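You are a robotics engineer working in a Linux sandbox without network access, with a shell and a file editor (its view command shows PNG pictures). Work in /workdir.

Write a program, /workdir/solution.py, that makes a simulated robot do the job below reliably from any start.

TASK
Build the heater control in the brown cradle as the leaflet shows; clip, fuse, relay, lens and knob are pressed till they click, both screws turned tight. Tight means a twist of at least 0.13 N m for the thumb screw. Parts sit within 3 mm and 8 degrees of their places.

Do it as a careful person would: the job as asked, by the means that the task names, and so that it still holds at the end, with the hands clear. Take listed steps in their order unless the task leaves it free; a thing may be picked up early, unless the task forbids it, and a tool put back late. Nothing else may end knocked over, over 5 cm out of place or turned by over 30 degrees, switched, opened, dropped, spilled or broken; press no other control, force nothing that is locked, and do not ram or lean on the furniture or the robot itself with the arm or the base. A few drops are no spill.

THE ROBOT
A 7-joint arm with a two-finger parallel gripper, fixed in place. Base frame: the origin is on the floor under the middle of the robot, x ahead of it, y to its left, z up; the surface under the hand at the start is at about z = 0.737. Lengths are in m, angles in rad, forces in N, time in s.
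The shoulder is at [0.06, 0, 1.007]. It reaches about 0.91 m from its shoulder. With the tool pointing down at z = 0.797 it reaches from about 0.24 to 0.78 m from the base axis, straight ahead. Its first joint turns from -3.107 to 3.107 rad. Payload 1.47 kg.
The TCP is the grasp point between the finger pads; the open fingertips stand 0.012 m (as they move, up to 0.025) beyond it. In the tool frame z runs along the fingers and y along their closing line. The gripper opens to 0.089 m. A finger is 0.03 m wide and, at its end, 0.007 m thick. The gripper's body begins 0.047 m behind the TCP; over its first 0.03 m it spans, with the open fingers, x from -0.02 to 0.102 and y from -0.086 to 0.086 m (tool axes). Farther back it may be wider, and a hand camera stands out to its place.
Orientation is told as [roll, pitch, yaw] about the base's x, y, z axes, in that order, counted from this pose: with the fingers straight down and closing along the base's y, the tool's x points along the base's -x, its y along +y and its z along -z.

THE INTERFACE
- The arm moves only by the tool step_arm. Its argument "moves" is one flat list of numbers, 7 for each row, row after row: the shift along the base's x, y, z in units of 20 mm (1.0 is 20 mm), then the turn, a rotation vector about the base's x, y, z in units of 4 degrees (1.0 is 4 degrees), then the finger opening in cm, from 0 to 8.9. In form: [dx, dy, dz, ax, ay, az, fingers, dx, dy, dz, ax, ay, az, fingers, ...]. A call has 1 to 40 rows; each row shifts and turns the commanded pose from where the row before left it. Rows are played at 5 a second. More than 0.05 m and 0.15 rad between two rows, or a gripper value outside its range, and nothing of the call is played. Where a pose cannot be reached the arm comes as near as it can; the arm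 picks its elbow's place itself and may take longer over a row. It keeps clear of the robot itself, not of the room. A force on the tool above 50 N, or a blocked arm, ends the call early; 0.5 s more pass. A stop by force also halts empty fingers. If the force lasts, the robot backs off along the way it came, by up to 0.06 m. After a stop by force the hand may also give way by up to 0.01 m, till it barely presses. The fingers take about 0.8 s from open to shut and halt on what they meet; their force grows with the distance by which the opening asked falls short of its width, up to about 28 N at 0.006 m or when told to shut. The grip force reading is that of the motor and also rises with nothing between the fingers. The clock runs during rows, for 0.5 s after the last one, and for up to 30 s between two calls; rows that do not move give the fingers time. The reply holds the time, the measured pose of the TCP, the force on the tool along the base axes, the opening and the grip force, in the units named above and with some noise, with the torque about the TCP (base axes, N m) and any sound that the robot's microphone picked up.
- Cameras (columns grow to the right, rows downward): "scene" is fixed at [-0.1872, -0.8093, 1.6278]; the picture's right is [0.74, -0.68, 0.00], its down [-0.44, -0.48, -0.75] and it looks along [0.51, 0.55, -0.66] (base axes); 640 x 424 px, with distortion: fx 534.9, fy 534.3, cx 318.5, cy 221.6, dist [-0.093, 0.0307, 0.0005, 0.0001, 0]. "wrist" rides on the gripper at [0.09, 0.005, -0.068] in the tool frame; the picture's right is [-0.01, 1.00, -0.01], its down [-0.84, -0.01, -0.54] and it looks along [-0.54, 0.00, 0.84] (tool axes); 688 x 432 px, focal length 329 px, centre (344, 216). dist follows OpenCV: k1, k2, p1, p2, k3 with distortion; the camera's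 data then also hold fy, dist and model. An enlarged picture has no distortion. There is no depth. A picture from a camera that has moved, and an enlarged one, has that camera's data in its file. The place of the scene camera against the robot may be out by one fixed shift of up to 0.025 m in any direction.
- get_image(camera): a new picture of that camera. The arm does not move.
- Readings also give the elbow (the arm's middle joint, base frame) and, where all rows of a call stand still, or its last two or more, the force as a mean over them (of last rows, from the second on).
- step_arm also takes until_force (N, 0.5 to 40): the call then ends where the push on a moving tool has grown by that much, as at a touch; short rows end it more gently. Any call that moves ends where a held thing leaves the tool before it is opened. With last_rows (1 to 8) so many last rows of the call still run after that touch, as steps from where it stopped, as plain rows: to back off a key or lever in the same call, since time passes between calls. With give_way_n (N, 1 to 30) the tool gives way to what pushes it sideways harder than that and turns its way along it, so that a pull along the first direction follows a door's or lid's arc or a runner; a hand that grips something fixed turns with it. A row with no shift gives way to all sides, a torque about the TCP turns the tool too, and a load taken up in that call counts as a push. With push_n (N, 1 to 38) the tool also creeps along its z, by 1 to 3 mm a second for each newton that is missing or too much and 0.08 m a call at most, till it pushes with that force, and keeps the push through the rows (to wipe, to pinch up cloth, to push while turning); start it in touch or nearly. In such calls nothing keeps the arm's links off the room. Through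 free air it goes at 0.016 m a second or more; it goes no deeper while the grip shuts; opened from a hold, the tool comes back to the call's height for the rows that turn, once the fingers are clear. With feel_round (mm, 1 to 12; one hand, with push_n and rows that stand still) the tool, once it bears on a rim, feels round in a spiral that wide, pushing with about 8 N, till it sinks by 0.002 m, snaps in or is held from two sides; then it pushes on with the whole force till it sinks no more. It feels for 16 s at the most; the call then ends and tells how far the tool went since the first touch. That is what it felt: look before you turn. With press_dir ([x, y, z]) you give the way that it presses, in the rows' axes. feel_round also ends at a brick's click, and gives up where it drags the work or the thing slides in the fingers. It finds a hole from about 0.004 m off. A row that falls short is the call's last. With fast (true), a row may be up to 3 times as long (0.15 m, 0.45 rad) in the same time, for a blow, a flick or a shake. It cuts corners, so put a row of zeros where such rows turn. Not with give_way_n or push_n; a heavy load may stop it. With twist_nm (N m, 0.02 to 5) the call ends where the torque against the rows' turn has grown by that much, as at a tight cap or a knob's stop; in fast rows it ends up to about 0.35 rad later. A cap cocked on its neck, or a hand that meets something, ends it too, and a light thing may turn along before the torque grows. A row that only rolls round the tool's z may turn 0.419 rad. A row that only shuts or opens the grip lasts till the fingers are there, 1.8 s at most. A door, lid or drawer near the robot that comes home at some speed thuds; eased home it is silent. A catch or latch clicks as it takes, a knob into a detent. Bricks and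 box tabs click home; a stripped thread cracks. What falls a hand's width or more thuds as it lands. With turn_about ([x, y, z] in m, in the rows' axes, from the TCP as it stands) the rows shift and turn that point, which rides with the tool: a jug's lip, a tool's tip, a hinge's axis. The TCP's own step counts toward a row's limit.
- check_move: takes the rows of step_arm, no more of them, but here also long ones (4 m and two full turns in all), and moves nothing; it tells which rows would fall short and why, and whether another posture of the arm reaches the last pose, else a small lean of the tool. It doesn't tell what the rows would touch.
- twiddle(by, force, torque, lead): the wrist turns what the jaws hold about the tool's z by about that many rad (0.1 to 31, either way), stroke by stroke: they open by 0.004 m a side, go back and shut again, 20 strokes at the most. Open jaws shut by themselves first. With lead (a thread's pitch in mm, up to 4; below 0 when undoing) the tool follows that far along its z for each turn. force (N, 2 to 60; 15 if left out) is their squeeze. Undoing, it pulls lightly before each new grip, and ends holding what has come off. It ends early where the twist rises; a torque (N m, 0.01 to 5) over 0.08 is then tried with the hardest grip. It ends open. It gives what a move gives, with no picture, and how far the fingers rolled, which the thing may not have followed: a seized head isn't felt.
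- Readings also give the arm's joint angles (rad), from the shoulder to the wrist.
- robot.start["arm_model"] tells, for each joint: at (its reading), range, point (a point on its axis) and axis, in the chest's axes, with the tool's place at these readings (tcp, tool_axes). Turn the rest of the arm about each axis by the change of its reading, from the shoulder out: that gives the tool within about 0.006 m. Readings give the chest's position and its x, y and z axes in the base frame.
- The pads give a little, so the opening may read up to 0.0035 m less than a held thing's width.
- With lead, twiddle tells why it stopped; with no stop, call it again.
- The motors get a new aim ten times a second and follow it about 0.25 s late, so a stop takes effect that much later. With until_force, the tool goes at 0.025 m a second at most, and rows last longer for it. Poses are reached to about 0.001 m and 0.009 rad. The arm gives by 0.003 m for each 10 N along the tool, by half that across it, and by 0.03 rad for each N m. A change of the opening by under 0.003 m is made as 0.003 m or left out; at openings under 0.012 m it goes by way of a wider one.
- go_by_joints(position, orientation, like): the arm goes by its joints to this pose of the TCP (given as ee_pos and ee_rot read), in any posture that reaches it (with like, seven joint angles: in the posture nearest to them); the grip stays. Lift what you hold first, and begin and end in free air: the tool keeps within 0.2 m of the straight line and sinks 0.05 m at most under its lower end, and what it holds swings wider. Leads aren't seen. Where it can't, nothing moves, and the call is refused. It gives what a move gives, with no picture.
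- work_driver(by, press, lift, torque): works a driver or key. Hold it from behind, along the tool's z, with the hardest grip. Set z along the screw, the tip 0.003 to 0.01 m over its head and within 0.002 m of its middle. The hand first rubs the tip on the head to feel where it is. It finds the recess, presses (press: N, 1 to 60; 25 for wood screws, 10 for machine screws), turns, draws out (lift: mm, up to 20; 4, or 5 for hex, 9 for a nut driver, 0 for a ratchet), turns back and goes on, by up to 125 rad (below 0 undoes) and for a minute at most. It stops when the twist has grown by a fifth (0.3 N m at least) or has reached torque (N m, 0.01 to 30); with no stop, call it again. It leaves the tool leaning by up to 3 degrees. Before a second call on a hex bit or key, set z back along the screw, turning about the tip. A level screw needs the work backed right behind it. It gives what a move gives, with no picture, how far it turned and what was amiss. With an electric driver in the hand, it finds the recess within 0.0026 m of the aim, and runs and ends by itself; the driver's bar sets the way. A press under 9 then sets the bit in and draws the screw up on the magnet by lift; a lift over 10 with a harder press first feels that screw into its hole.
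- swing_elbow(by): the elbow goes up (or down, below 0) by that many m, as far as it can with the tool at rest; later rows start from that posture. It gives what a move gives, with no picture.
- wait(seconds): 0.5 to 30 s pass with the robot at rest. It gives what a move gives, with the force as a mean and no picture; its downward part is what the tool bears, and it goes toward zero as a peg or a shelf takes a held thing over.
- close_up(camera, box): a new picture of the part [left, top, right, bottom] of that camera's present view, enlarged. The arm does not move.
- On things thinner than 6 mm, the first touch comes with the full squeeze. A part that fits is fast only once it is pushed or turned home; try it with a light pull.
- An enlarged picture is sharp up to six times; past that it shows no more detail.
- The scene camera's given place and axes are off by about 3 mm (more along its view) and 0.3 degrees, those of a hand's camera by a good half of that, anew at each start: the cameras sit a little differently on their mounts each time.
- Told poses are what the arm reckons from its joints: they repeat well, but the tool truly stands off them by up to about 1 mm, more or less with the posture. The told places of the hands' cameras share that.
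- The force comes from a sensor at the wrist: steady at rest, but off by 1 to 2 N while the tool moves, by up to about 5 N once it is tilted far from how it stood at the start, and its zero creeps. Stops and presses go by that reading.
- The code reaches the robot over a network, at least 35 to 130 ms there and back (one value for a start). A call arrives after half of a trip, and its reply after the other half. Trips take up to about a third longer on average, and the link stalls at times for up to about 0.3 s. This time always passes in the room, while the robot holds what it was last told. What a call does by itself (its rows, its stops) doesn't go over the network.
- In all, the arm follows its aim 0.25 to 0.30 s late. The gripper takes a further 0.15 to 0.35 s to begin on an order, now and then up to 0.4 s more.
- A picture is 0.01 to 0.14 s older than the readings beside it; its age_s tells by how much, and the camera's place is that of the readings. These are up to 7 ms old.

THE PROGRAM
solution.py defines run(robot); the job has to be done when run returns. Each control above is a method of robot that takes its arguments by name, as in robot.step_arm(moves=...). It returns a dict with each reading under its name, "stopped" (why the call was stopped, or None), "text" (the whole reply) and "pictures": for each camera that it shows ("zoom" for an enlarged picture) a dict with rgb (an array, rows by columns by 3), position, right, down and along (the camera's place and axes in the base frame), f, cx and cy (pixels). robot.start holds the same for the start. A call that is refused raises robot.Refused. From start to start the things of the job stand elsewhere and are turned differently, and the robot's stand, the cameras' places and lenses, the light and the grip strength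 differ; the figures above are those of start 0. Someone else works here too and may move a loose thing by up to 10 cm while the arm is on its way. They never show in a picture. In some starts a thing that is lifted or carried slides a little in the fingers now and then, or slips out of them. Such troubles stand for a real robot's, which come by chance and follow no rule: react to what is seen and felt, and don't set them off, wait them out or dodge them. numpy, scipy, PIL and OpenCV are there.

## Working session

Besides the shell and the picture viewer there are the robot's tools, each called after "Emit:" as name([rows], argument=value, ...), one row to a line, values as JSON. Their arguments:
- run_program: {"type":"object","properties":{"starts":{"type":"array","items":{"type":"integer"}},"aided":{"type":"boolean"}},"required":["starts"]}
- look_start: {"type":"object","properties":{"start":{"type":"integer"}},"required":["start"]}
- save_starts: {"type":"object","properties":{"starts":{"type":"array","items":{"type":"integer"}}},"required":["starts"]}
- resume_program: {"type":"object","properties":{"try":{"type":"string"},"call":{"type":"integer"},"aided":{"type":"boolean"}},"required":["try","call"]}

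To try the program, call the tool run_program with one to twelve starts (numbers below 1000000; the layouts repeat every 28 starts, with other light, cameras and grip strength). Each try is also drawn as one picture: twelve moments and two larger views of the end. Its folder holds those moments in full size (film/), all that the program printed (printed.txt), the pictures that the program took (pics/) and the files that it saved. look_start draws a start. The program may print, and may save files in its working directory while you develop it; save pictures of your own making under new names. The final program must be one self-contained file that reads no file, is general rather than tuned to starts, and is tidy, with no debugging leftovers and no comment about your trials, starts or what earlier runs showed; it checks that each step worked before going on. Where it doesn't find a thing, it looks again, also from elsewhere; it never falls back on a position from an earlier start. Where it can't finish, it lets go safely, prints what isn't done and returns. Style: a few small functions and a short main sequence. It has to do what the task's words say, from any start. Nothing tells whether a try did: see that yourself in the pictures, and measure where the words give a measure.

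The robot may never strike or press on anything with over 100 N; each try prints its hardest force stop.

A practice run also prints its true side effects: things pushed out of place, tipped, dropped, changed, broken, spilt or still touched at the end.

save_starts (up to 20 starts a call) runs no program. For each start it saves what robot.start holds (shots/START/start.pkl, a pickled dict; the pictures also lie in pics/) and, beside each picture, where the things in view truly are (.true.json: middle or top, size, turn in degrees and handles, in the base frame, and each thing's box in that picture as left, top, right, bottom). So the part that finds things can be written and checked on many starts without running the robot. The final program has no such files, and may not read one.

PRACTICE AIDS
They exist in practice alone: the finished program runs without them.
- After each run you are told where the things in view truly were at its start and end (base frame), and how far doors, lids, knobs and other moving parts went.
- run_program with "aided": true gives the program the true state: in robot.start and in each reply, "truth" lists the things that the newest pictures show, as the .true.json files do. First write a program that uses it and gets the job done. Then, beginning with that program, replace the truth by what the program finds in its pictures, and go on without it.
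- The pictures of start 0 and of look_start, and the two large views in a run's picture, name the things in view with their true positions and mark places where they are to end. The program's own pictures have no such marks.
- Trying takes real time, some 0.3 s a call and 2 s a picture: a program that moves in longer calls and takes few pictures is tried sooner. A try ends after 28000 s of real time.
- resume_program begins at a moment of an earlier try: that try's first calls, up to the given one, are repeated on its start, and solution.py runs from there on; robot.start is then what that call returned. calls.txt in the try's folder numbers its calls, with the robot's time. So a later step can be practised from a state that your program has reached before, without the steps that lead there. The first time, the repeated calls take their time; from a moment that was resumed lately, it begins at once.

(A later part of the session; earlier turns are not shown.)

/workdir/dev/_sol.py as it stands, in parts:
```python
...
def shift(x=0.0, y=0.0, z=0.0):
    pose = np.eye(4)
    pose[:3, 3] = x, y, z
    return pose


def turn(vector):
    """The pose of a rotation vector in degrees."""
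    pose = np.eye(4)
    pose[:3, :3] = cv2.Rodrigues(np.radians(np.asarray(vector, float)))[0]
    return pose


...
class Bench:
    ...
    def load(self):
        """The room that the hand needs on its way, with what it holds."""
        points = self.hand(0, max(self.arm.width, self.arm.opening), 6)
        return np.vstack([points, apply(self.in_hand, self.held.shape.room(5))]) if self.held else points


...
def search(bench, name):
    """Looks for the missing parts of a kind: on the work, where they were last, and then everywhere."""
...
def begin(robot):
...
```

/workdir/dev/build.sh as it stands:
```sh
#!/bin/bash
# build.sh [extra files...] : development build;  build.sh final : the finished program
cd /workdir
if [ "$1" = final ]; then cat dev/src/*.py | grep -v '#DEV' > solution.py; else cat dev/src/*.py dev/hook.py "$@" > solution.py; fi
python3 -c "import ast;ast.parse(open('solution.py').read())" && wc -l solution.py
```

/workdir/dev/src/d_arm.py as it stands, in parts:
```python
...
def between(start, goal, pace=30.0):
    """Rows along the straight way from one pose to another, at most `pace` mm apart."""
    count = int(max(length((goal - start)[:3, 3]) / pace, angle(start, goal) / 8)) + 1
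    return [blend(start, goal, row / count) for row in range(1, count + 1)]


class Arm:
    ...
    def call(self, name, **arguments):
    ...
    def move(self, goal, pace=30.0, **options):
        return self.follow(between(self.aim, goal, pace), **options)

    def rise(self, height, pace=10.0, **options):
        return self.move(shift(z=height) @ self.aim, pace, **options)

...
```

```bash
cd /workdir/dev && ./tx 043_start20 628 637 700; echo; ./tx 043_start21 458 466 600
```

```text
=== 628 close_up {'camera': 'wrist' 'box': [171.27559385671063 123.58283594591843 493.62395562947813 325.98762124509807]} 0   2.13 times; it has an f cx and cy of its own 
=== 629  {'until_force': 6} 3   time: 960.0 pos: [0.3354 0.4399 0.8195] rot: [0.006 0.009 0.246] F: [-0.9 0.3 0.4] w: 0.0172 ff: 27.8 q: [1.096 0.361 -0.093 2.026 0.063 0.759 -2.424] 
=== 630  {'until_force': 10} 10   time: 962.8 pos: [0.3352 0.4396 0.8108] rot: [0.004 0.009 0.246] F: [-1.0 0.1 0.7] w: 0.0172 ff: 27.9 q: [1.091 0.379 -0.087 2.03 0.061 0.74 -2.423] stopped in row 10: the force on the tool changed by as much as was asked
=== 631 twiddle {'by': 4 'lead': 0.7 'torque': 0.17 'force': 15} 0   time: 971.8 pos: [0.3348 0.4397 0.8104] rot: [0.004 -0.005 2.523] F: [-0.8 0.4 0.4] mean force: [-1.28 0.36 0.26] w: 0.0261 ff: 0.0 q: [1.276 0.391 -0.279 2.03 0.164 0.744 1.513] fingers rolled: 3.997 strokes: 2 
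=== 632  {} 17   time: 975.6 pos: [0.3347 0.4401 0.8107] rot: [0.004 0.007 0.532] F: [-1.1 -0.2 0.2] w: 0.0261 ff: 0.0 q: [2.009 0.764 -1.136 1.97 0.852 0.998 3.058] out of reach approached as far as the arm can: row 16 (row 16: the arm would meet the robot's body; short by 0.0 m and 0.14 rad) 
=== 633  {} 2   time: 976.6 pos: [0.3347 0.4402 0.8107] rot: [0.004 0.009 0.534] F: [-0.8 0.3 0.2] mean force: [-0.81 0.28 0.24] w: 0.0261 ff: 0.0 q: [2.007 0.763 -1.134 1.969 0.85 0.998 3.058] 
=== 634  {} 4   time: 977.6 pos: [0.3345 0.4402 0.813] rot: [0.004 0.009 0.534] F: [-0.7 0.1 0.2] w: 0.0261 ff: 0.0 q: [2.009 0.759 -1.14 1.969 0.846 1.002 3.06] out of reach approached as far as the arm can: row 2 (row 2: the arm would meet the robot's body; short by 0.005 m and 0.0 rad) 
=== 635  {} 25   time: 978.4 pos: [0.3346 0.4401 0.8129] rot: [0.004 0.009 0.534] F: [-0.7 0.2 0.0] w: 0.0261 ff: 0.0 q: [2.009 0.759 -1.14 1.969 0.846 1.002 3.06] out of reach approached as far as the arm can: row 1 (row 1: the arm would meet the robot's body; short by 0.016 m and 0.0 rad) 
=== 636  {} 9   time: 979.3 pos: [0.3346 0.4401 0.8129] rot: [0.004 0.009 0.534] F: [-0.8 0.1 0.1] w: 0.0261 ff: 0.0 q: [2.009 0.759 -1.14 1.969 0.846 1.002 3.06] out of reach approached as far as the arm can: row 1 (row 1: the arm would meet the robot's body; short by 0.016 m and 0.0 rad) 
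=== 637  {} 9   time: 980.1 pos: [0.3346 0.4401 0.8129] rot: [0.004 0.009 0.534] F: [-0.7 0.2 0.1] w: 0.0261 ff: 0.0 q: [2.009 0.759 -1.14 1.969 0.846 1.002 3.06] out of reach approached as far as the arm can: row 1 (row 1: the arm would meet the robot's body; short by 0.016 m and 0.0 rad) 



=== 458 close_up {'camera': 'wrist' 'box': [257.8639031459721 242.61632415669652 469.2046436582911 375.31864959466424]} 0   3.25 times; it has an f cx and cy of its own 
=== 459  {} 4   time: 753.8 pos: [0.0982 0.5359 0.7857] rot: [-0.006 -0.173 2.621] F: [0.0 -1.0 0.2] w: 0.0332 ff: 28.0 q: [1.939 0.51 -0.51 2.009 0.637 0.702 1.517] 
=== 460  {} 15   time: 758.5 pos: [0.066 0.5967 0.7773] rot: [-0.01 1.136 3.131] F: [-2.2 -0.7 2.1] w: 0.0332 ff: 28.4 q: [1.878 1.03 0.054 1.306 -1.068 1.524 2.409] 
=== 461  {'until_force': 3} 10   time: 761.2 pos: [0.0666 0.5969 0.7638] rot: [-0.009 1.138 3.133] F: [-1.7 -0.3 3.6] w: 0.0332 ff: 27.8 q: [1.88 1.061 0.051 1.288 -1.07 1.515 2.419] 
=== 462  {} 2   time: 762.5 pos: [0.0665 0.5963 0.7631] rot: [-0.009 1.138 3.133] F: [-2.1 -0.4 2.3] mean force: [-1.95 -0.4 2.88] w: 0.0384 ff: 0.0 q: [1.88 1.063 0.052 1.29 -1.07 1.515 2.421] 
=== 463  {} 7   time: 763.5 pos: [0.0664 0.597 0.7679] rot: [-0.011 1.138 3.129] F: [-2.0 -0.2 2.4] w: 0.0384 ff: 0.1 q: [1.88 1.052 0.051 1.293 -1.068 1.517 2.417] stops so far: 1 stopped in row 3: the arm was blocked (arm near the robot's body); the commanded pose is now the measured one 
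=== 464  {} 13   time: 764.3 pos: [0.0664 0.5968 0.7674] rot: [-0.007 1.138 3.133] F: [-1.9 -0.3 2.1] w: 0.038 ff: 0.1 q: [1.88 1.052 0.051 1.293 -1.068 1.517 2.417] stops so far: 2 stopped in row 1: the arm was blocked (arm near the robot's body); the commanded pose is now the measured one 
=== 465  {} 13   time: 765.0 pos: [0.0663 0.5969 0.7678] rot: [-0.009 1.138 3.133] F: [-1.9 -0.3 2.1] w: 0.0384 ff: 0.1 q: [1.88 1.052 0.051 1.293 -1.068 1.517 2.417] stops so far: 3 stopped in row 1: the arm was blocked (arm near the robot's body); the commanded pose is now the measured one 
=== 466  {} 13   time: 765.8 pos: [0.0664 0.5969 0.7677] rot: [-0.009 1.138 3.133] F: [-1.7 -0.7 2.3] w: 0.0384 ff: 0.0 q: [1.88 1.052 0.051 1.293 -1.068 1.517 2.417] stops so far: 4 stopped in row 1: the arm was blocked (arm near the robot's body); the commanded pose is now the measured one 
```

```bash
cd /workdir/dev && ls ../runs/043_start21 ../runs/043_start21/film; awk '/^=== 463 /,/^=== 464/' ../runs/043_start21/text.txt; grep -h "robot's body" ../runs/*/text.txt | sed -E 's/[0-9.]+//g' | sort | uniq -c; grep -l "robot's body" ../runs/*/text.txt
```

```text
../runs/043_start21:
calls.txt
film
film.png
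log.txt
pics
printed.txt
solution.py
states.pkl
text.txt
views.pkl

../runs/043_start21/film:
00_0s.png
01_28s.png
02_65s.png
03_88s.png
04_141s.png
05_178s.png
06_249s.png
07_311s.png
08_432s.png
09_535s.png
10_706s.png
11_771s.png
=== 463 step_arm {} 7 
 time: 763.5
ee_pos: [0.0664, 0.597, 0.7679]
ee_rot: [-0.011, 1.138, 3.129]
ft_force: [-2.0, -0.2, 2.4]
wrist_torque: [0.03, 0.17, 0.04]
grip_width: 0.0384
finger_force: 0.1
joint angles: [1.88, 1.052, 0.051, 1.293, -1.068, 1.517, 2.417]
elbow: [-0.0281, 0.266, 1.1067]
joints allow a turn about the tool's z of: [0.0, -5.411]
chest position: [-0.0002, -0.0, 1.0069]
chest axes: [[1.0, 0.0, 0.0], [0.0, 1.0, 0.0], [0.0, 0.0, 1.0]]
stops so far: 1
stopped in row 3: the arm was blocked (arm near the robot's body); the commanded pose is now the measured one
=== 464 step_arm {} 13 
     34 out of reach, approached as far as the arm can: row  (row : the arm would meet the robot's body; short by  m and  rad)
     13 stopped in row : the arm was blocked (arm near the robot's body); the commanded pose is now the measured one
../runs/034_start8/text.txt
../runs/037_start1/text.txt
../runs/043_start20/text.txt
../runs/043_start21/text.txt
../runs/043_start22/text.txt
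```

View /workdir/runs/043_start21/film/11_771s.png

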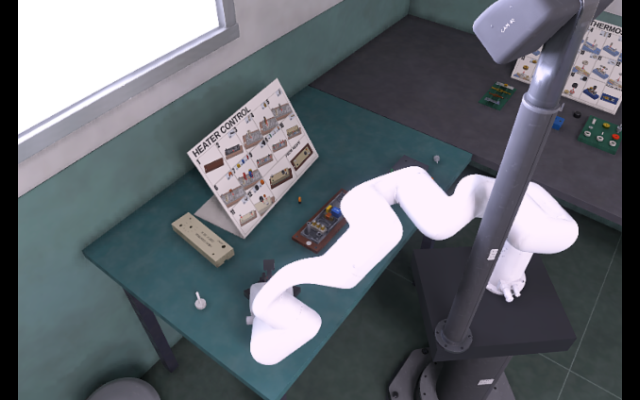

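```bash
cd /workdir/dev && cat > jb.py <<'E'
import re,glob,numpy as np
np.set_printoptions(precision=2,suppress=True,linewidth=200)
rows=[]
for f in glob.glob('../runs/*/text.txt'):
    for blk in open(f).read().split('=== ')[1:]:
        q=re.search(r'joint angles: (\[.*\])',blk); a=re.search(r"tool's z of: (\[.*\])",blk)
        if q:
            rows.append((f.split('/')[2],int(blk.split()[0]),eval(q[1]),eval(a[1]) if a else None,"robot's body" in blk))
seen=set()
for r in rows:
    if r[4] and r[0] not in seen: seen.add(r[0]); print(r)
import pickle; pickle.dump(rows,open('/tmp/jb.pkl','wb'))
A=np.array([r[2]+r[3] for r in rows if r[3]])
print(len(A))
hi=A[:,6]+A[:,7]; lo=A[:,6]+A[:,8]
print(np.percentile(hi,[0,1,5,50,100]),np.percentile(lo,[0,50,95,99,100]))
m=(hi<2.9)|(lo>-2.9)
print(m.sum())
B=np.column_stack([A[m],hi[m],lo[m]])
print(B[::max(1,len(B)//40)])
E
python3 jb.py
```

```text
('043_start21', 463, [1.88, 1.052, 0.051, 1.293, -1.068, 1.517, 2.417], [0.0, -5.411], True)
('034_start8', 312, [1.906, 1.236, 0.538, 1.091, -1.271, 1.957, 2.576], [0.0, -5.585], True)
('043_start20', 632, [2.009, 0.764, -1.136, 1.97, 0.852, 0.998, 3.058], [0.0, -6.283], True)
('037_start1', 449, [-1.189, -0.686, 2.648, 1.806, -0.476, 1.079, 2.239], [0.0, -5.411], True)
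('043_start22', 626, [2.012, 0.806, -1.203, 1.957, 0.892, 1.047, 3.058], [0.0, -6.283], True)
23127
[-2.24  1.61  2.96  3.43  4.6 ] [-4.55 -3.48 -3.   -2.95  2.42]
774
[[ 1.03  0.02  0.08  1.6  -0.    1.51 -2.03  5.06 -0.87  3.04 -2.9 ]
 [ 0.92 -0.52 -0.    2.48 -0.    1.18 -2.22  4.19 -2.09  1.97 -4.31]
 [ 0.82 -0.16  0.65  2.73  0.18  0.55 -2.27  3.67 -0.87  1.39 -3.15]
 [ 0.2  -0.23  0.78  2.62  0.03  0.7  -1.51  2.62 -1.57  1.11 -3.08]
 [-0.04 -0.62 -0.1   3.02  0.28  0.75 -1.72  2.44 -2.27  0.72 -3.99]
 [ 1.87  1.09  0.32  1.26 -1.16  1.74  2.52  0.   -5.58  2.52 -3.06]
 [ 1.85  0.95 -0.33  1.58 -1.04  1.08  2.37  0.35 -5.41  2.72 -3.04]
 [-0.41 -0.9  -0.51  2.99  0.07  0.77 -1.18  0.   -2.79 -1.18 -3.98]
 [ 1.54  0.93  0.19  0.97 -0.36  1.03 -2.4   4.19 -0.7   1.79 -3.1 ]
 [ 1.61  0.43 -0.52  2.13  0.34  0.67 -0.03  2.62 -4.01  2.59 -4.04]
 [ 1.2   0.57  0.23  1.93 -0.43  0.55 -2.2   4.01 -1.22  1.82 -3.42]
 [ 1.5   0.32 -0.44  2.2   0.22  0.66 -1.54  3.67 -1.75  2.13 -3.28]
 [ 1.88  1.06  0.05  1.29 -1.07  1.51  2.42  0.   -5.41  2.42 -2.99]
 [ 1.48  0.78  0.07  1.52 -0.07  0.84 -1.57  2.79 -1.92  1.22 -3.49]
 [ 1.77  0.84  0.07  1.36  0.1   1.06  0.83  0.52 -4.36  1.36 -3.53]
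 [ 0.48 -0.01  0.09  2.24  0.22  0.72 -0.77  3.67 -2.27  2.9  -3.04]
 [ 1.71  0.61 -0.17  1.71  0.13  0.83 -1.66  1.57 -1.92 -0.09 -3.58]
 [-0.05 -0.57  0.42  2.8   0.93  0.85 -1.7   1.75 -2.79  0.05 -4.49]
 [ 1.86  1.01  0.    1.34 -1.07  1.47  2.39  0.   -5.41  2.39 -3.02]
 [ 1.91  0.47 -0.28  1.87 -0.11  0.68  1.05  0.35 -4.54  1.4  -3.49]
 [ 0.34 -0.31  0.93  2.54 -0.28  0.5   1.13  1.22 -4.36  2.35 -3.24]
 [ 2.27  0.39 -0.81  2.36  0.53  0.58  2.36  0.17 -6.28  2.53 -3.92]
 [ 1.57  0.51  0.19  1.91 -0.14  0.73  0.27  2.09 -3.84  2.36 -3.57]
 [ 1.86  0.95  0.21  1.46 -1.14  1.67  2.52  0.   -5.58  2.52 -3.06]
 [ 1.53  0.71  0.23  1.58 -0.2   0.87  0.33  2.44 -3.84  2.78 -3.51]
 [-1.28 -0.29  2.55  2.26  0.24  0.82 -0.12  2.44 -2.97  2.32 -3.09]
 [-1.35 -0.42  2.56  2.06  0.45  0.91  0.41  2.27 -3.67  2.68 -3.25]
 [-1.36 -0.43  2.58  2.05  0.43  0.91  0.42  2.27 -3.67  2.69 -3.25]
 [-1.39 -0.48  2.61  2.06  0.48  0.85  0.38  1.92 -3.49  2.3  -3.11]
 [-1.26 -0.97  2.87  1.41 -0.58  1.47  2.41  0.   -5.41  2.41 -3.  ]
 [-1.16 -0.48  2.67  2.02  0.06  0.72 -1.43  0.35 -1.75 -1.08 -3.17]
 [-1.72 -0.35  2.64  2.13  0.12  0.71 -1.47  3.67 -1.75  2.2  -3.21]
 [-1.67 -0.34  2.52  2.14  0.3   0.74 -1.67  4.19 -1.57  2.52 -3.24]
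 [-1.32 -0.48  2.58  1.95  0.35  0.98  0.03  1.75 -3.14  1.77 -3.11]
 [-1.34 -0.55  2.62  1.96  0.39  0.9  -0.    1.4  -3.14  1.39 -3.14]
 [-1.33 -0.55  2.61  1.96  0.4   0.91 -0.01  1.22 -3.14  1.22 -3.15]
 [-1.52 -0.59  2.62  1.81  0.38  0.84 -1.12  2.79 -2.09  1.67 -3.22]
 [ 1.89  0.84 -0.92  1.82  0.16  0.88  1.69  0.52 -5.24  2.21 -3.55]
 [ 1.84  0.96 -0.12  1.08 -0.16  1.36 -0.78  0.   -2.44 -0.78 -3.23]
 [-0.41 -0.9  -0.51  2.99  0.07  0.77 -1.19  0.   -2.79 -1.19 -3.98]
 [-0.33 -0.62  0.46  2.85 -0.07  0.46  0.7   0.35 -4.36  1.05 -3.66]]
```

```bash
cd /workdir/dev && cat > jb2.py <<'E'
import pickle,numpy as np,cv2
rows=pickle.load(open('/tmp/jb.pkl','rb'))
im=np.full((500,700,3),255,np.uint8)
def P(a,b): return int((a-1.2)*500),int(490-b*330)
for a in np.arange(1.2,2.6,.2): cv2.line(im,P(a,0),P(a,1.5),(220,220,220)); cv2.putText(im,f'{a:.1f}',P(a,0),0,.4,(0,0,0))
for b in np.arange(0,1.5,.2): cv2.line(im,P(1.2,b),P(2.6,b),(220,220,220)); cv2.putText(im,f'{b:.1f}',P(1.2,b),0,.4,(0,0,0))
for r in sorted(rows,key=lambda r:r[4]):
    q=r[2]; a,b=q[0],q[1]
    if b<0: a,b=(a+2*np.pi)%(2*np.pi)-np.pi,-b
    cv2.circle(im,P(a,b),4 if r[4] else 1,(0,0,255) if r[4] else (200,100,0),-1)
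cv2.imwrite('../pics/m.png',im)
E
python3 jb2.py
```

```text
(no output)
```

View /workdir/pics/m.png

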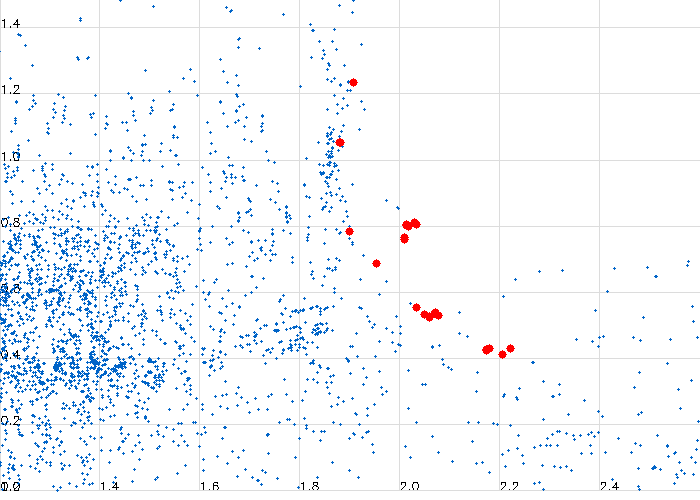

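```bash
cd /workdir/dev && cat > y.py <<'E'
RESUME=('043_start21',464)
def run(robot):
    bench = begin(robot); arm = bench.arm
    about = shift(*arm.shoulder) @ turn(-2 * Z) @ shift(*-arm.shoulder)
    for name, goal in (('up', shift(z=10) @ arm.aim), ('cw', about @ arm.aim), ('cwup', shift(z=10) @ about @ arm.aim)):
        print(name, arm.call('check_move', moves=arm.rows(between(arm.aim, goal, 5)))['text'][-300:])
    print(arm.move(shift(3, 0, 6) @ arm.aim, 3), arm.pose[:3, 3], arm.joints)
    print(arm.move(shift(3, 0, 0) @ arm.aim, 3), arm.pose[:3, 3], arm.joints)
    for by in (-0.02, 0.02):
        try:
            r = arm.call('swing_elbow', by=by); print(by, r['text'].split('chest axes')[1][50:], arm.pose[:3, 3], arm.joints)
        except Trouble as t: print(t)
        arm.aim = arm.pose
        print(arm.rise(10), arm.pose[:3, 3], arm.joints)
    print(arm.move(shift(10, 0, 20) @ arm.aim, 30), arm.pose[:3, 3], arm.joints)
    print(arm.rise(40), arm.pose[:3, 3], arm.joints)
E
./build.sh dev/y.py; python3 - <<'E'
import glob,json,numpy as np
out=[]
for f in glob.glob('/workdir/shots/*/pics/*scene.true.json'):
    d=json.load(open(f)); T=d if isinstance(d,list) else d.get('things',d)
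    out.append((f,T))
print(len(out)); print(str(out[0][1])[:600])
E
```

```text
2216 solution.py
34
[{'name': 'grey chassis', 'centre': [0.803, 0.348, 0.759], 'size': [0.187, 0.057, 0.036], 'yaw': 29.0, 'tilt': 0, 'foot_top_z': [0.741, 0.777], 'box': [301, 140, 335, 169]}, {'name': 'ceramic terminal block', 'centre': [0.079, 0.496, 0.747], 'size': [0.018, 0.041, 0.013], 'yaw': 14.0, 'tilt': 0, 'foot_top_z': [0.741, 0.754], 'box': [331, 310, 351, 326]}, {'name': 'brass terminal', 'centre': [0.339, 0.501, 0.757], 'size': [0.008, 0.008, 0.021], 'yaw': 79.0, 'tilt': 0, 'foot_top_z': [0.747, 0.768]}, {'name': 'brass terminal', 'centre': [0.608, 0.071, 0.751], 'size': [0.008, 0.008, 0.021], 'yaw':
```

Emit:
resume_program(try="043_start21", call=464)

```text
start 21: the program ran to its end; ended at 774 s after 11 calls; force stops 0; side effects: none; picture: runs/044_start21/film.png
truly, at the start (base frame, m): grey chassis middle [0.547, 0.237, 0.758], turned -37.0 degrees; ceramic terminal block middle [0.245, 0.617, 0.746], turned 27.0 degrees; brass terminal middle [0.647, 0.322, 0.75], turned 25.0 degrees; brass terminal middle [0.57, 0.384, 0.75], turned 26.0 degrees; brass terminal middle [0.267, 0.459, 0.756], turned 124.0 degrees; bimetal cut-out middle [0.084, 0.556, 0.748], turned 31.0 degrees; yellow capacitor middle [0.195, 0.285, 0.749], turned 160.0 degrees; cord grommet middle [0.14, 0.349, 0.748], turned -155.0 degrees; cord grommet middle [0.071, 0.443, 0.748], turned 26.0 degrees; neon lamp middle [0.255, 0.516, 0.764], turned -176.0 degrees; white cam spindle middle [0.027, 0.779, 0.766], turned 66.0 degrees; green reset plunger middle [0.44, 0.235, 0.769], turned -40.0 degrees; cream cover middle [0.23, 0.794, 0.753], turned 44.0 degrees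; copper saddle clip middle [-0.065, 0.699, 0.745], turned -48.0 degrees; red fuse carrier middle [0.225, 0.355, 0.744], turned 77.0 degrees; blue relay middle [0.163, 0.573, 0.748], turned 46.0 degrees
truly, at the end (base frame, m): grey chassis middle [0.288, 0.436, 0.764], turned -40.0 degrees; ceramic terminal block middle [0.246, 0.471, 0.756], turned -40.0 degrees; brass terminal middle [0.237, 0.46, 0.766], turned 140.0 degrees; brass terminal middle [0.246, 0.472, 0.766], turned -40.0 degrees; brass terminal middle [0.256, 0.483, 0.766], turned 140.0 degrees; bimetal cut-out middle [0.283, 0.44, 0.759], turned -40.0 degrees; yellow capacitor middle [0.313, 0.437, 0.759], turned 140.0 degrees; cord grommet middle [0.14, 0.349, 0.748], turned -155.0 degrees; cord grommet middle [0.071, 0.443, 0.748], turned 26.0 degrees; neon lamp middle [0.363, 0.521, 0.752], turned 163.0 degrees; white cam spindle middle [0.027, 0.779, 0.766], turned 66.0 degrees; green reset plunger middle [0.44, 0.235, 0.769], turned -40.0 degrees; cream cover middle [0.23, 0.794, 0.753], turned 44.0 degrees; copper saddle clip middle [0.283, 0.44, 0.762], turned 141.0 degrees; red fuse carrier middle [0.083, 0.597, 0.75], turned -180.0 degrees; blue relay middle [0.295, 0.417, 0.762], turned -40.0 degrees
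up every row is in reach
cw every row is in reach
cwup every row is in reach
None [ 70.1 596.4 773.8] [ 1.87  1.03  0.05  1.31 -1.07  1.51  2.41]
None [ 71.9 597.1 773.6] [ 1.87  1.03  0.05  1.31 -1.07  1.51  2.41]
-0.02 0]]
stops so far: 2 [ 72.1 596.6 773.8] [ 1.57  1.11  0.54  1.3  -1.42  1.76  2.48]
None [ 72.1 596.5 783.5] [ 1.57  1.09  0.54  1.31 -1.42  1.76  2.47]
0.02 0]]
stops so far: 2 [ 72.2 596.9 783.7] [ 1.83  1.01  0.12  1.32 -1.12  1.55  2.42]
None [ 72.4 596.4 793.5] [ 1.83  0.99  0.12  1.33 -1.12  1.55  2.41]
None [ 82.2 596.2 813.2] [ 1.81  0.94  0.12  1.37 -1.12  1.55  2.39]
None [ 82.2 596.5 854. ] [ 1.81  0.86  0.12  1.4  -1.11  1.58  2.34]
```

```bash
cd /workdir/dev && python3 - <<'E'
import glob,json,numpy as np
out=[]
for f in glob.glob('/workdir/shots/*/pics/*scene.true.json'):
    T=json.load(open(f))
    az=[(round(np.degrees(np.arctan2(t['centre'][1],t['centre'][0]-.06))),t['name'][-8:]) for t in T if 'centre' in t and t['centre'][1]>-0.1]
    out.append((int(f.split('/')[3]),max(az)))
print(sorted(out))
E
./lg 043_start22 160 | head -8; ./tx 043_start22 169 171 420; ./tx 043_start25 380 382 420;  ./tx 043_start25 466 468 420; grep -h "force" ../runs/043_start25/text.txt | grep -i stopped | grep -v "as much as" | head
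```

```text
161 grip terminal merit .33 w 7.5 mid [9. -. 23.1] | f/l [74. .] lift .0 gap 8 tw 126 | f/l [-141. -.] lift 5.6 gap 8 tw 16
164 take terminal 164 .9 foot -.0 [-. . 1.] [-.06 .44 -.]
167 shut 7.5 7.48 [-.34 -.2 .02] [-.3 .1 .4]
168 hold terminal 168 .76 [-.21 -.2 -.] [.01 .08 -.01] 7.5
170 TROUBLE the arm stopped on its way (stopped in row 20: the held thing left the tool; the commanded pose is now the measured one)
172 fallen 158 172 .02
177 grip terminal merit .31 w 7.5 mid [9. . 23.1] | f/l [49. .] lift .0 gap 8 tw 131 | f/l [-141. -.] lift 5.6 gap 8 tw 16
179 take terminal 179 .86 foot -.0 [-. -. 1.] [.09 .48 -.]

=== 169  {} 4   time: 268.9 pos: [0.547 0.1825 0.799] rot: [0.004 -0.003 1.305] F: [-0.2 0.1 0.1] w: 0.0075 ff: 27.6 q: [0.838 0.459 -0.508 2.021 0.332 0.742 1.963] 
=== 170  {} 24   time: 273.3 pos: [0.367 0.3769 0.8176] rot: [0.002 0.002 -2.751] F: [0.0 0.1 0.0] w: 0.0 ff: 21.0 q: [0.922 0.271 -0.033 2.166 0.012 0.703 0.489] stopped in row 20: the held thing left the tool; the commanded pose is now the measured one 
=== 171  {} 9   time: 275.7 pos: [0.3361 0.365 0.9343] rot: [0.0 0.492 -2.986] F: [-0.3 -0.1 0.2] mean force: [-0.17 -0.12 0.41] w: 0.0889 ff: 0.1 q: [1.016 -0.171 0.024 2.438 -0.642 0.649 1.36] 


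=== 380  {} 3   time: 609.2 pos: [0.3587 0.5533 0.7927] rot: [0.0 0.002 -0.527] F: [0.6 -0.1 -0.1] w: 0.024 ff: 28.0 q: [1.073 0.733 0.003 1.501 0.0 0.906 -1.539] 
=== 381  {} 9   time: 611.5 pos: [0.3321 0.4131 0.8128] rot: [0.002 0.002 -0.689] F: [0.6 0.3 0.0] w: 0.0 ff: 21.9 q: [1.038 0.305 -0.052 2.135 0.028 0.702 -1.485] stopped in row 9: the held thing left the tool; the commanded pose is now the measured one 
=== 382  {} 21   time: 617.3 pos: [0.28 0.4212 0.9077] rot: [0.007 0.492 -2.778] F: [0.4 0.0 -0.2] mean force: [0.49 -0.11 -0.4] w: 0.0888 ff: 0.0 q: [1.086 -0.068 0.098 2.414 -0.698 0.564 1.379] 


=== 466  {} 4   time: 761.5 pos: [0.0314 0.6106 0.7893] rot: [-0.002 0.0 2.074] F: [0.8 -0.1 -0.2] w: 0.0099 ff: 28.0 q: [1.332 0.717 0.356 1.593 -0.304 0.887 2.868] 
=== 467  {} 19   time: 764.9 pos: [0.2395 0.4863 0.8188] rot: [0.0 0.0 -2.698] F: [0.2 -0.3 -0.3] w: 0.0 ff: 20.8 q: [0.576 0.456 0.684 2.018 -0.394 0.803 1.047] stopped in row 14: the held thing left the tool; the commanded pose is now the measured one 
=== 468  {} 8   time: 768.1 pos: [0.2808 0.4222 0.908] rot: [0.004 0.487 -2.777] F: [0.5 -0.2 -0.3] mean force: [0.64 -0.56 -0.02] w: 0.0888 ff: 0.0 q: [0.536 -0.086 0.639 2.419 -0.618 0.534 1.314] 

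stopped in row 1: the force on the tool passed its limit at 71 N (the readings are from after the stop); the commanded pose is now the measured oneTraceback (most recent call last):
  File "<stdin>", line 6, in <module>
ValueError: max() iterable argument is empty
```

```bash
cd /workdir/dev && python3 - <<'E'
import glob,json,numpy as np
out=[]
for f in glob.glob('/workdir/shots/*/pics/*scene.true.json'):
    T=json.load(open(f))
    az=[(round(np.degrees(np.arctan2(t['centre'][1],t['centre'][0]-.06)))) for t in T if 'centre' in t]
    if az: out.append((int(f.split('/')[3]),max(az)))
print(sorted(out))
E
n=$(awk '/^=== /{n=$2} /passed its limit at 71/{print n}' ../runs/043_start25/text.txt); ./tx 043_start25 $((n-9)) $((n+1)) 260;  ./lg 043_start25 $((n-20)) | head -8; grep -h "passed its limit" ../runs/0[34]*/text.txt | sed -E 's/.*limit at ([0-9]+).*/\1/' | sort -n | tr '\n' ' '
```

```text
[]

=== 602  {} 1   time: 986.7 pos: [0.39 0.3786 0.7877] rot: [0.002 0.007 -2.261] F: [0.0 -0.8 7.1] w: 0.0 ff: 21.4 q: [0.672 0.382 0.185 2.117 -0.117 0.646 0.056] 
=== 603  {} 1   time: 987.5 pos: [0.3901 0.3786 0.7877] rot: [0.0 0.004 -2.26] F: [-3.0 -3.2 12.0] w: 0.0 ff: 22.0 q: [0.672 0.384 0.185 2.114 -0.115 0.649 0.054] 
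=== 604  {} 1   time: 988.3 pos: [0.39 0.3786 0.7876] rot: [0.002 0.007 -2.26] F: [-2.9 -4.0 15.4] w: 0.0 ff: 21.7 q: [0.672 0.384 0.185 2.115 -0.117 0.646 0.056] 
=== 605  {} 1   time: 989.1 pos: [0.39 0.3786 0.7876] rot: [0.002 0.007 -2.26] F: [-4.1 -5.4 19.0] w: 0.0 ff: 21.7 q: [0.672 0.384 0.185 2.115 -0.117 0.646 0.058] 
=== 606  {} 1   time: 989.9 pos: [0.3899 0.3784 0.7875] rot: [0.002 0.011 -2.26] F: [-4.0 -4.7 22.0] w: 0.0 ff: 21.6 q: [0.672 0.38 0.185 2.121 -0.117 0.639 0.058] 
=== 607  {} 1   time: 990.7 pos: [0.3898 0.3783 0.7874] rot: [0.003 0.014 -2.261] F: [-3.6 -5.4 25.2] w: 0.0 ff: 22.1 q: [0.672 0.38 0.185 2.124 -0.119 0.634 0.059] 
=== 608  {} 1   time: 991.5 pos: [0.3899 0.3784 0.7874] rot: [0.002 0.008 -2.26] F: [-5.0 -7.3 29.1] w: 0.0 ff: 21.7 q: [0.672 0.384 0.185 2.117 -0.117 0.642 0.056] 
=== 609  {} 1   time: 992.3 pos: [0.3899 0.3783 0.7876] rot: [0.002 0.01 -2.26] F: [-4.0 -5.7 29.7] w: 0.0 ff: 21.9 q: [0.672 0.382 0.185 2.122 -0.117 0.637 0.056] 
=== 610  {} 1   time: 993.1 pos: [0.3899 0.3782 0.7876] rot: [0.0 0.014 -2.26] F: [-5.3 -5.8 33.2] w: 0.0 ff: 22.1 q: [0.67 0.38 0.187 2.124 -0.117 0.634 0.054] 
=== 611  {} 1   time: 994.1 pos: [0.3891 0.3777 0.7851] rot: [0.0 0.009 -2.26] F: [-0.1 -1.1 3.6] w: 0.0 ff: 22.0 q: [0.67 0.384 0.187 2.124 -0.117 0.635 0.056] stops so far: 1 the hardest at 71 N stopped in row 1: the force on the tool passed its limit at 71 
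=== 612  {} 4   time: 995.6 pos: [0.3901 0.3788 0.8075] rot: [0.002 0.002 -2.26] F: [0.8 0.1 0.1] w: 0.0 ff: 21.6 q: [0.665 0.342 0.195 2.105 -0.103 0.702 0.047] stops so far: 1 the hardest at 71 N 

591 settle [-.03 -.45 .64] [.16 .15 -.09]
592 settle [-.13 -.25 .34] [.16 .15 -.09]
593 down 0 [.16 -.14 2.74] [.2 -.3 1.]
598 settle [.5 -.5 -.28] [.11 .17 -.09]
599 settle [.1 .3 .12] [.11 .17 -.09]
600 touch [.4 .5 2.42]
611 press False [-.6 -.5 -.38] [-.1 -1.1 3.6] [-.62 -.56 -2.9]
613 there grommet 613 .81 1.0
50 50 50 50 50 71 
```

```bash
cd /workdir/dev && ./lg 043_start24 235 'SAVE|settle' | head -22; ./lg 043_start24 440 'SAVE|identify' | head -32; ./tx 043_start24 466 474 420
```

```text
236 shut 7.5 7.66 [-.19 -.09 .07] [.2 . .]
237 hold terminal 237 .86 [.1 -.09 .] [.01 -.09 -.01] 7.5
240 hold terminal 240 .88 [-. .19 .65] [.01 -.97 -.01] 7.5
241 host chassis 241 .86 [-.2 .76 -.23] [.06 -.18 .12]
241 host block 241 .92 [-.26 1.1 -.22] [.05 -.18 .12]
243 down 0 [.09 .61 .6] [-1.3 -1.6 4.3]
246 there terminal 246 .86 .99
246 seat terminal [.28 .3 .02] .74
250 identify 250 291
250 identify 250 144
250 identify 250 143
250 there cut-out 250 .89 .96
254 marks cut-out 252 [1. . .]: 1.7 [-1. -. -.]: 18.6 [. 1. .]: .8 [-. -1. -.]: 27.0 [. . 1.]: 5.4 [-. -. -1.]: 5.5
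254 grip cut-out merit .89 w 8.6 mid [. -. 22.5] | f/l [-18. .] lift .0 gap 8 tw -111 | f/l [-138. -.] lift 2.5 gap 8 tw 1
256 take cut-out 256 .87 foot -.2 [. . 1.] [-.04 .07 .]
259 shut 8.5 8.62 [.22 .23 -.03] [.3 .2 .2]
260 hold cut-out 260 .77 [-1.32 -.48 -.] [-.02 -.04 .01] 8.5
263 hold cut-out 263 .85 [-. .1 1.03] [. -2.15 .05] 8.5
264 host chassis 264 .87 [-.41 1.03 -.05] [-.07 .01 .01]
267 down 0 [-.09 1.08 2.34] [-2. -1.5 6.9]
273 touch [.32 1.15 4.93]
286 press False [.72 1.25 3.53] [-5.8 -6.5 40.4] [-3.56 -3.16 -22.36]
441 HEARD : snap
441 press True [.16 -.02 .18] [-4.7 -5.4 34.2] [-3.78 -3.33 -18.12]
443 there relay 443 .89 .99
443 seat relay [-.06 -.91 .04] 3.7
451 marks fuse 449 [1. . .]: .9 [-1. -. -.]: 5.5 [. 1. .]: 1.7 [-. -1. -.]: 2.8 [. . 1.]: 1.1 [-. -. -1.]: .0
451 aside fuse merit .32 w 30.6 mid [-4. -. 24.8] | f/l [-20. -10.] lift 7.7 gap 8 tw -92 | f/l [-30. 65.] lift 1.0 gap 5 tw -132
453 take fuse 453 .92 foot -.43 [1. . .] [-.07 -.02 .]
456 shut 30.5 30.64 [-.34 .1 -.11] [. -.2 .4]
457 hold fuse 457 .88 [.21 -.36 .] [-.02 .14 .05] 30.5
460 put [.14 -.29 1.85] [-.6 -.6 1.]
464 grip fuse merit .64 w 9.6 mid [-. . 30.] | f/l [-120. .] lift .0 gap 8 tw -1 | f/l [-138. .] lift 8.5 gap 3 tw 4
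466 take fuse 466 .95 foot -.0 [. -. 1.] [.16 -.03 -.]
469 shut 9.5 9.58 [-. -.05 -.25] [-.1 . .1]
470 hold fuse 470 .79 [.18 -.19 .] [.01 -.01 -.07] 9.5
473 hold fuse 473 .77 [-. -.11 -.11] [-.02 -.2 .07] 9.5
474 host chassis 474 .86 [.13 .48 -.11] [-.06 -.18 .1]
475 settle [-.01 -.13 -.15] [.02 -.23 .09]
476 down 0 [-.06 .35 .34] [-.7 -1.2 4.1]
481 settle [-.27 -.67 .5] [-. .23 .]
482 settle [.03 .23 .] [-. .23 .]
483 touch [.13 -.27 .3]
496 press False [.53 .23 -.4] [-4.4 -4.9 40.2] [-4.98 -6.2 -24.05]
500 settle [.23 -.27 -.7] [.4 -.29 .]
501 touch [.33 .33 .]
513 press False [.33 .33 -.4] [-4.8 -5.7 39.4] [-4.41 -4.43 -21.99]
514 TROUBLE the fuse does not go home
516 seat fuse [.13 .04 .08] .21
519 settle [-.52 .16 .12] [.11 -.11 .29]
520 settle [.48 -.74 -.08] [.11 -.11 -.29]
521 settle [-.12 .56 -.28] [.11 -.11 -.29]
522 settle [-.12 .56 .02] [.23 -.11 .23]
523 touch [.08 .26 -.18]

=== 466 close_up {'camera': 'wrist' 'box': [273.4253913417592 185.13423230497568 424.20039460438136 279.80690877220354]} 0   4.56 times; it has an f cx and cy of its own 
=== 467  {} 2   time: 737.5 pos: [0.3807 0.5366 0.7964] rot: [0.002 0.002 -2.105] F: [0.0 -0.1 0.1] w: 0.0175 ff: 0.0 q: [1.061 0.716 -0.037 1.522 0.028 0.904 -0.019] 
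=== 468  {'until_force': 4} 3   time: 738.7 pos: [0.3811 0.5363 0.7863] rot: [0.002 0.002 -2.105] F: [-0.2 -0.2 0.1] w: 0.0175 ff: 0.0 q: [1.059 0.731 -0.035 1.527 0.028 0.883 -0.019] 
=== 469  {} 2   time: 740.3 pos: [0.3811 0.5363 0.7864] rot: [0.002 0.002 -2.105] F: [-0.1 0.0 0.1] mean force: [-0.05 -0.14 0.14] w: 0.0095 ff: 27.8 q: [1.059 0.731 -0.035 1.527 0.028 0.883 -0.019] 
=== 470 close_up {'camera': 'wrist' 'box': [259.3625612482234 204.23695492938967 438.0188330217927 316.4164744151193]} 0   3.85 times; it has an f cx and cy of its own 
=== 471  {} 3   time: 741.7 pos: [0.381 0.5363 0.8033] rot: [0.002 0.002 -2.105] F: [-0.1 -0.2 0.0] w: 0.0095 ff: 27.5 q: [1.058 0.703 -0.033 1.522 0.024 0.916 -0.019] 
=== 472  {} 9   time: 744.1 pos: [0.4107 0.3639 0.8096] rot: [0.003 -0.003 -2.405] F: [0.1 -0.2 -0.1] w: 0.0095 ff: 28.0 q: [0.916 0.344 -0.117 2.087 0.056 0.717 0.028] 
=== 473 close_up {'camera': 'wrist' 'box': [258.90369714560177 203.84957309402566 437.68877869185076 316.10997313469363]} 0   3.85 times; it has an f cx and cy of its own 
=== 474 close_up {'camera': 'wrist' 'box': [181.54989941064446 123.15993779034088 518.1193972459597 334.49427364042253]} 0   2.04 times; it has an f cx and cy of its own 
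```

```bash
cd /workdir/dev && cat mv.py; python3 mv.py 043_start24:449 043_start24:451 043_start24:464 043_start24:516 043_start24:264 043_start24:309; ./lg 043_start24 286 'SAVE|settle' | head -22; grep -h "marks fuse" ../runs/04*/log.txt ../runs/03[4-9]*/log.txt| sed -E 's/\[[^]]*\]:?//g' | awk '{print $4,$5,$6,$7,$8,$9}' | column -c 200
```

```text
"""mv.py run:call[:names] ... half-size montage"""
from lib import *
ims=[]
for a in sys.argv[1:]:
    run,n,*names=a.split(':'); r=Run(run); n=min(r.views,key=lambda k:abs(k-int(n)))
    im=draw(r.view(n),[(t.shape,t.pose) for t in (r.bench(n+3).things if names else []) if t.name in names]); cv2.putText(im,f'{run} {n}',(5,25),0,.9,(0,255,255),2); ims.append(cv2.resize(im,(458,288),interpolation=cv2.INTER_AREA))
while len(ims)%3: ims.append(0*ims[0])
cv2.imwrite('/workdir/pics/m.png',np.vstack([np.hstack(ims[i:i+3]) for i in range(0,len(ims),3)]))
286 press False [.72 1.25 3.53] [-5.8 -6.5 40.4] [-3.56 -3.16 -22.36]
293 touch [.32 .35 4.63]
306 press False [1.42 1.15 3.73] [-6.2 -6.4 39.9] [-3.87 -4.1 -23.98]
307 TROUBLE the cut-out does not go home
309 identify 309 82 cut-out [-. -. 1.] 10 [.62 .84 .38 1.] cut-out [. . 1.] 12 [.61 .77 .36 1.]
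309 identify 309 82 cut-out [-. -. 1.] 10 [.62 .84 .38 1.] cut-out [. . 1.] 12 [.6 .77 .36 1.]
309 identify 309 82 cut-out [-. -. 1.] 10 [.62 .84 .38 1.] cut-out [. . 1.] 12 [.6 .77 .36 1.]
309 seat cut-out [-.32 .82 .1] .09
313 touch [.01 .34 -.11]
313 press False [.01 .34 -.11] [. . .4] [. . .]
315 there cut-out 315 .82 .94
315 seat cut-out [-.54 1.07 -.07] .3
319 identify 319 141 lamp [. . 1.] -0 [.19 .37 .38 .54]
319 there clip 319 .29 .85
319 TROUBLE the clip is not where it was
321 fallen 317 321 .02
324 identify 324 129 clip [. -. -1.] 14 [.48 .69 .61 .72]
327 identify 327 374 clip [. 1. .] 6 [.89 .96 .97 .96] clip [-. 1. .] 6 [.82 .79 .96 .96]
329 identify 329 134
329 there clip 329 .95 .99
329 aside clip merit .47 w 12.7 mid [-7.9 . 22.6] | f/l [-68. -5.] lift 4.1 gap 8 tw -17 | f/l [-. 66.] lift 1.7 gap 5 tw -138
331 take clip 331 .92 foot -.0 [. 1. -.] [.09 .16 -.]bash: column: command not found
```

View /workdir/pics/m.png

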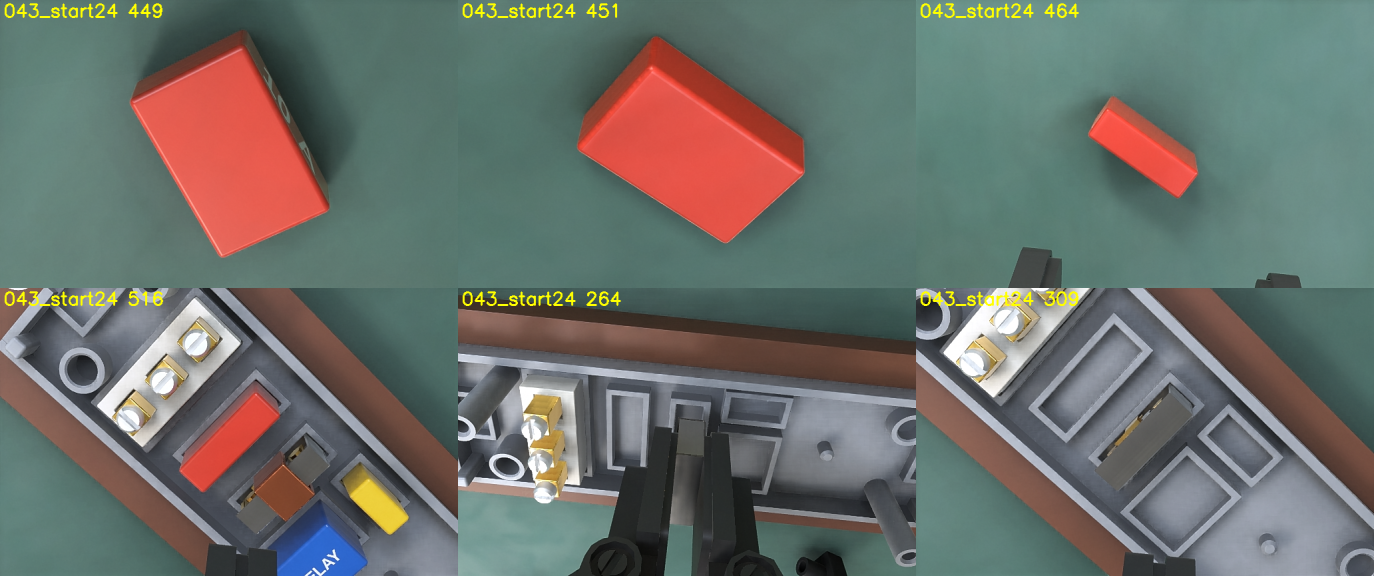

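```bash
cd /workdir/dev && ./lg 043_start19 100 'SAVE|settle' | head -40; python3 mv.py 043_start19:112:chassis 043_start19:129:chassis 043_start19:133:chassis 043_start19:137:chassis 043_start19:178:chassis 043_start19:182
```

```text
102 shut 7.1 7.47 [.4 -.29 -.15] [.2 -.1 -.2]
103 hold lamp 103 .67 [-.45 -.03 .] [-.01 -.03 .] 7.1
106 put [.76 .12 .12] [-.3 . .7]
110 identify 110 11436 chassis [-. -. 1.] -0 [.59 .37 .85 .97]
110 identify 110 853 cut-out [-. -. 1.] -0 [.43 .45 .51 1.]
110 identify 110 431 cut-out [. -. 1.] -0 [.65 .44 .92 1.] cut-out [-. -. 1.] -0 [.65 .45 .92 1.]
110 identify 110 403 cut-out [-. 1. .] 15 [.57 .39 .78 1.]
110 identify 110 371 cut-out [. 1. .] 15 [.62 .39 .86 1.] cut-out [-. 1. -.] 15 [.61 .39 .86 1.]
110 grip chassis merit .87 w 59.4 mid [-. . 9.7] | f/l [-75. -.] lift .0 gap 8 tw -98 | f/l [-94. -.] lift 6.8 gap 8 tw -105
112 take chassis 112 .34 foot -.09 [-. -. 1.] [.24 -.6 .01]
112 TROUBLE the chassis has moved
114 identify 114 12385
114 identify 114 5611
114 identify 114 6810
114 there chassis 114 .35 .95
114 TROUBLE the chassis is not where it was
117 identify 117 11570 cover [-. . 1.] -0 [.38 .38 .84 .86]
117 identify 117 5547
117 identify 117 5554 block [-. -. -1.] 13 [.21 .37 .2 .95]
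117 there capacitor 117 .83 .9
117 there cut-out 117 .39 1.0
120 identify 120 8438
120 identify 120 4597 block [. . -1.] 13 [.23 .38 .24 1.]
120 identify 120 3433
120 there capacitor 120 .92 .98
120 there cut-out 120 .21 1.0
120 identify 120 8895 chassis [. . 1.] -0 [.82 .84 .89 .99] chassis [-. -. 1.] -0 [.59 .41 .84 .96]
121 identify 121 690 cut-out [. -. 1.] 0 [.5 .58 .81 .89]
123 identify 123 11495 chassis [-. -. 1.] -0 [.6 .37 .85 .99]
123 identify 123 851 cut-out [. . 1.] -0 [.43 .44 .52 1.]
123 identify 123 425 cut-out [-. -. 1.] 0 [.65 .45 .91 1.] cut-out [. -. 1.] 0 [.65 .45 .9 1.]
123 identify 123 396 cut-out [-. 1. .] 15 [.59 .42 .8 1.] cut-out [-. 1. -.] 15 [.59 .42 .8 1.]
123 identify 123 492 cut-out [-. -. 1.] 0 [.62 .45 .86 1.] cut-out [. . 1.] -0 [.62 .45 .86 1.]
123 grip chassis merit .87 w 59.4 mid [-. . 9.7] | f/l [-75. .] lift .0 gap 8 tw -98 | f/l [-94. -.] lift 6.8 gap 8 tw -105
125 take chassis 125 .36 foot -.16 [-. -. 1.] [-.4 1.18 .02]
128 shut 59.1 59.38 [.04 .06 -.26] [-.6 -.3 2.2]
129 hold chassis 129 .37 [-.6 -.34 -.] [.03 .27 .12] 59.1
132 hold chassis 132 .35 [. -.08 -.13] [.02 -.02 -.04] 59.1
133 host cradle 133 .92 [.48 -.02 .01] [-. -.02 .03]
135 down 0 [-.66 .2 5.57] [-.7 -.2 .7]
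```

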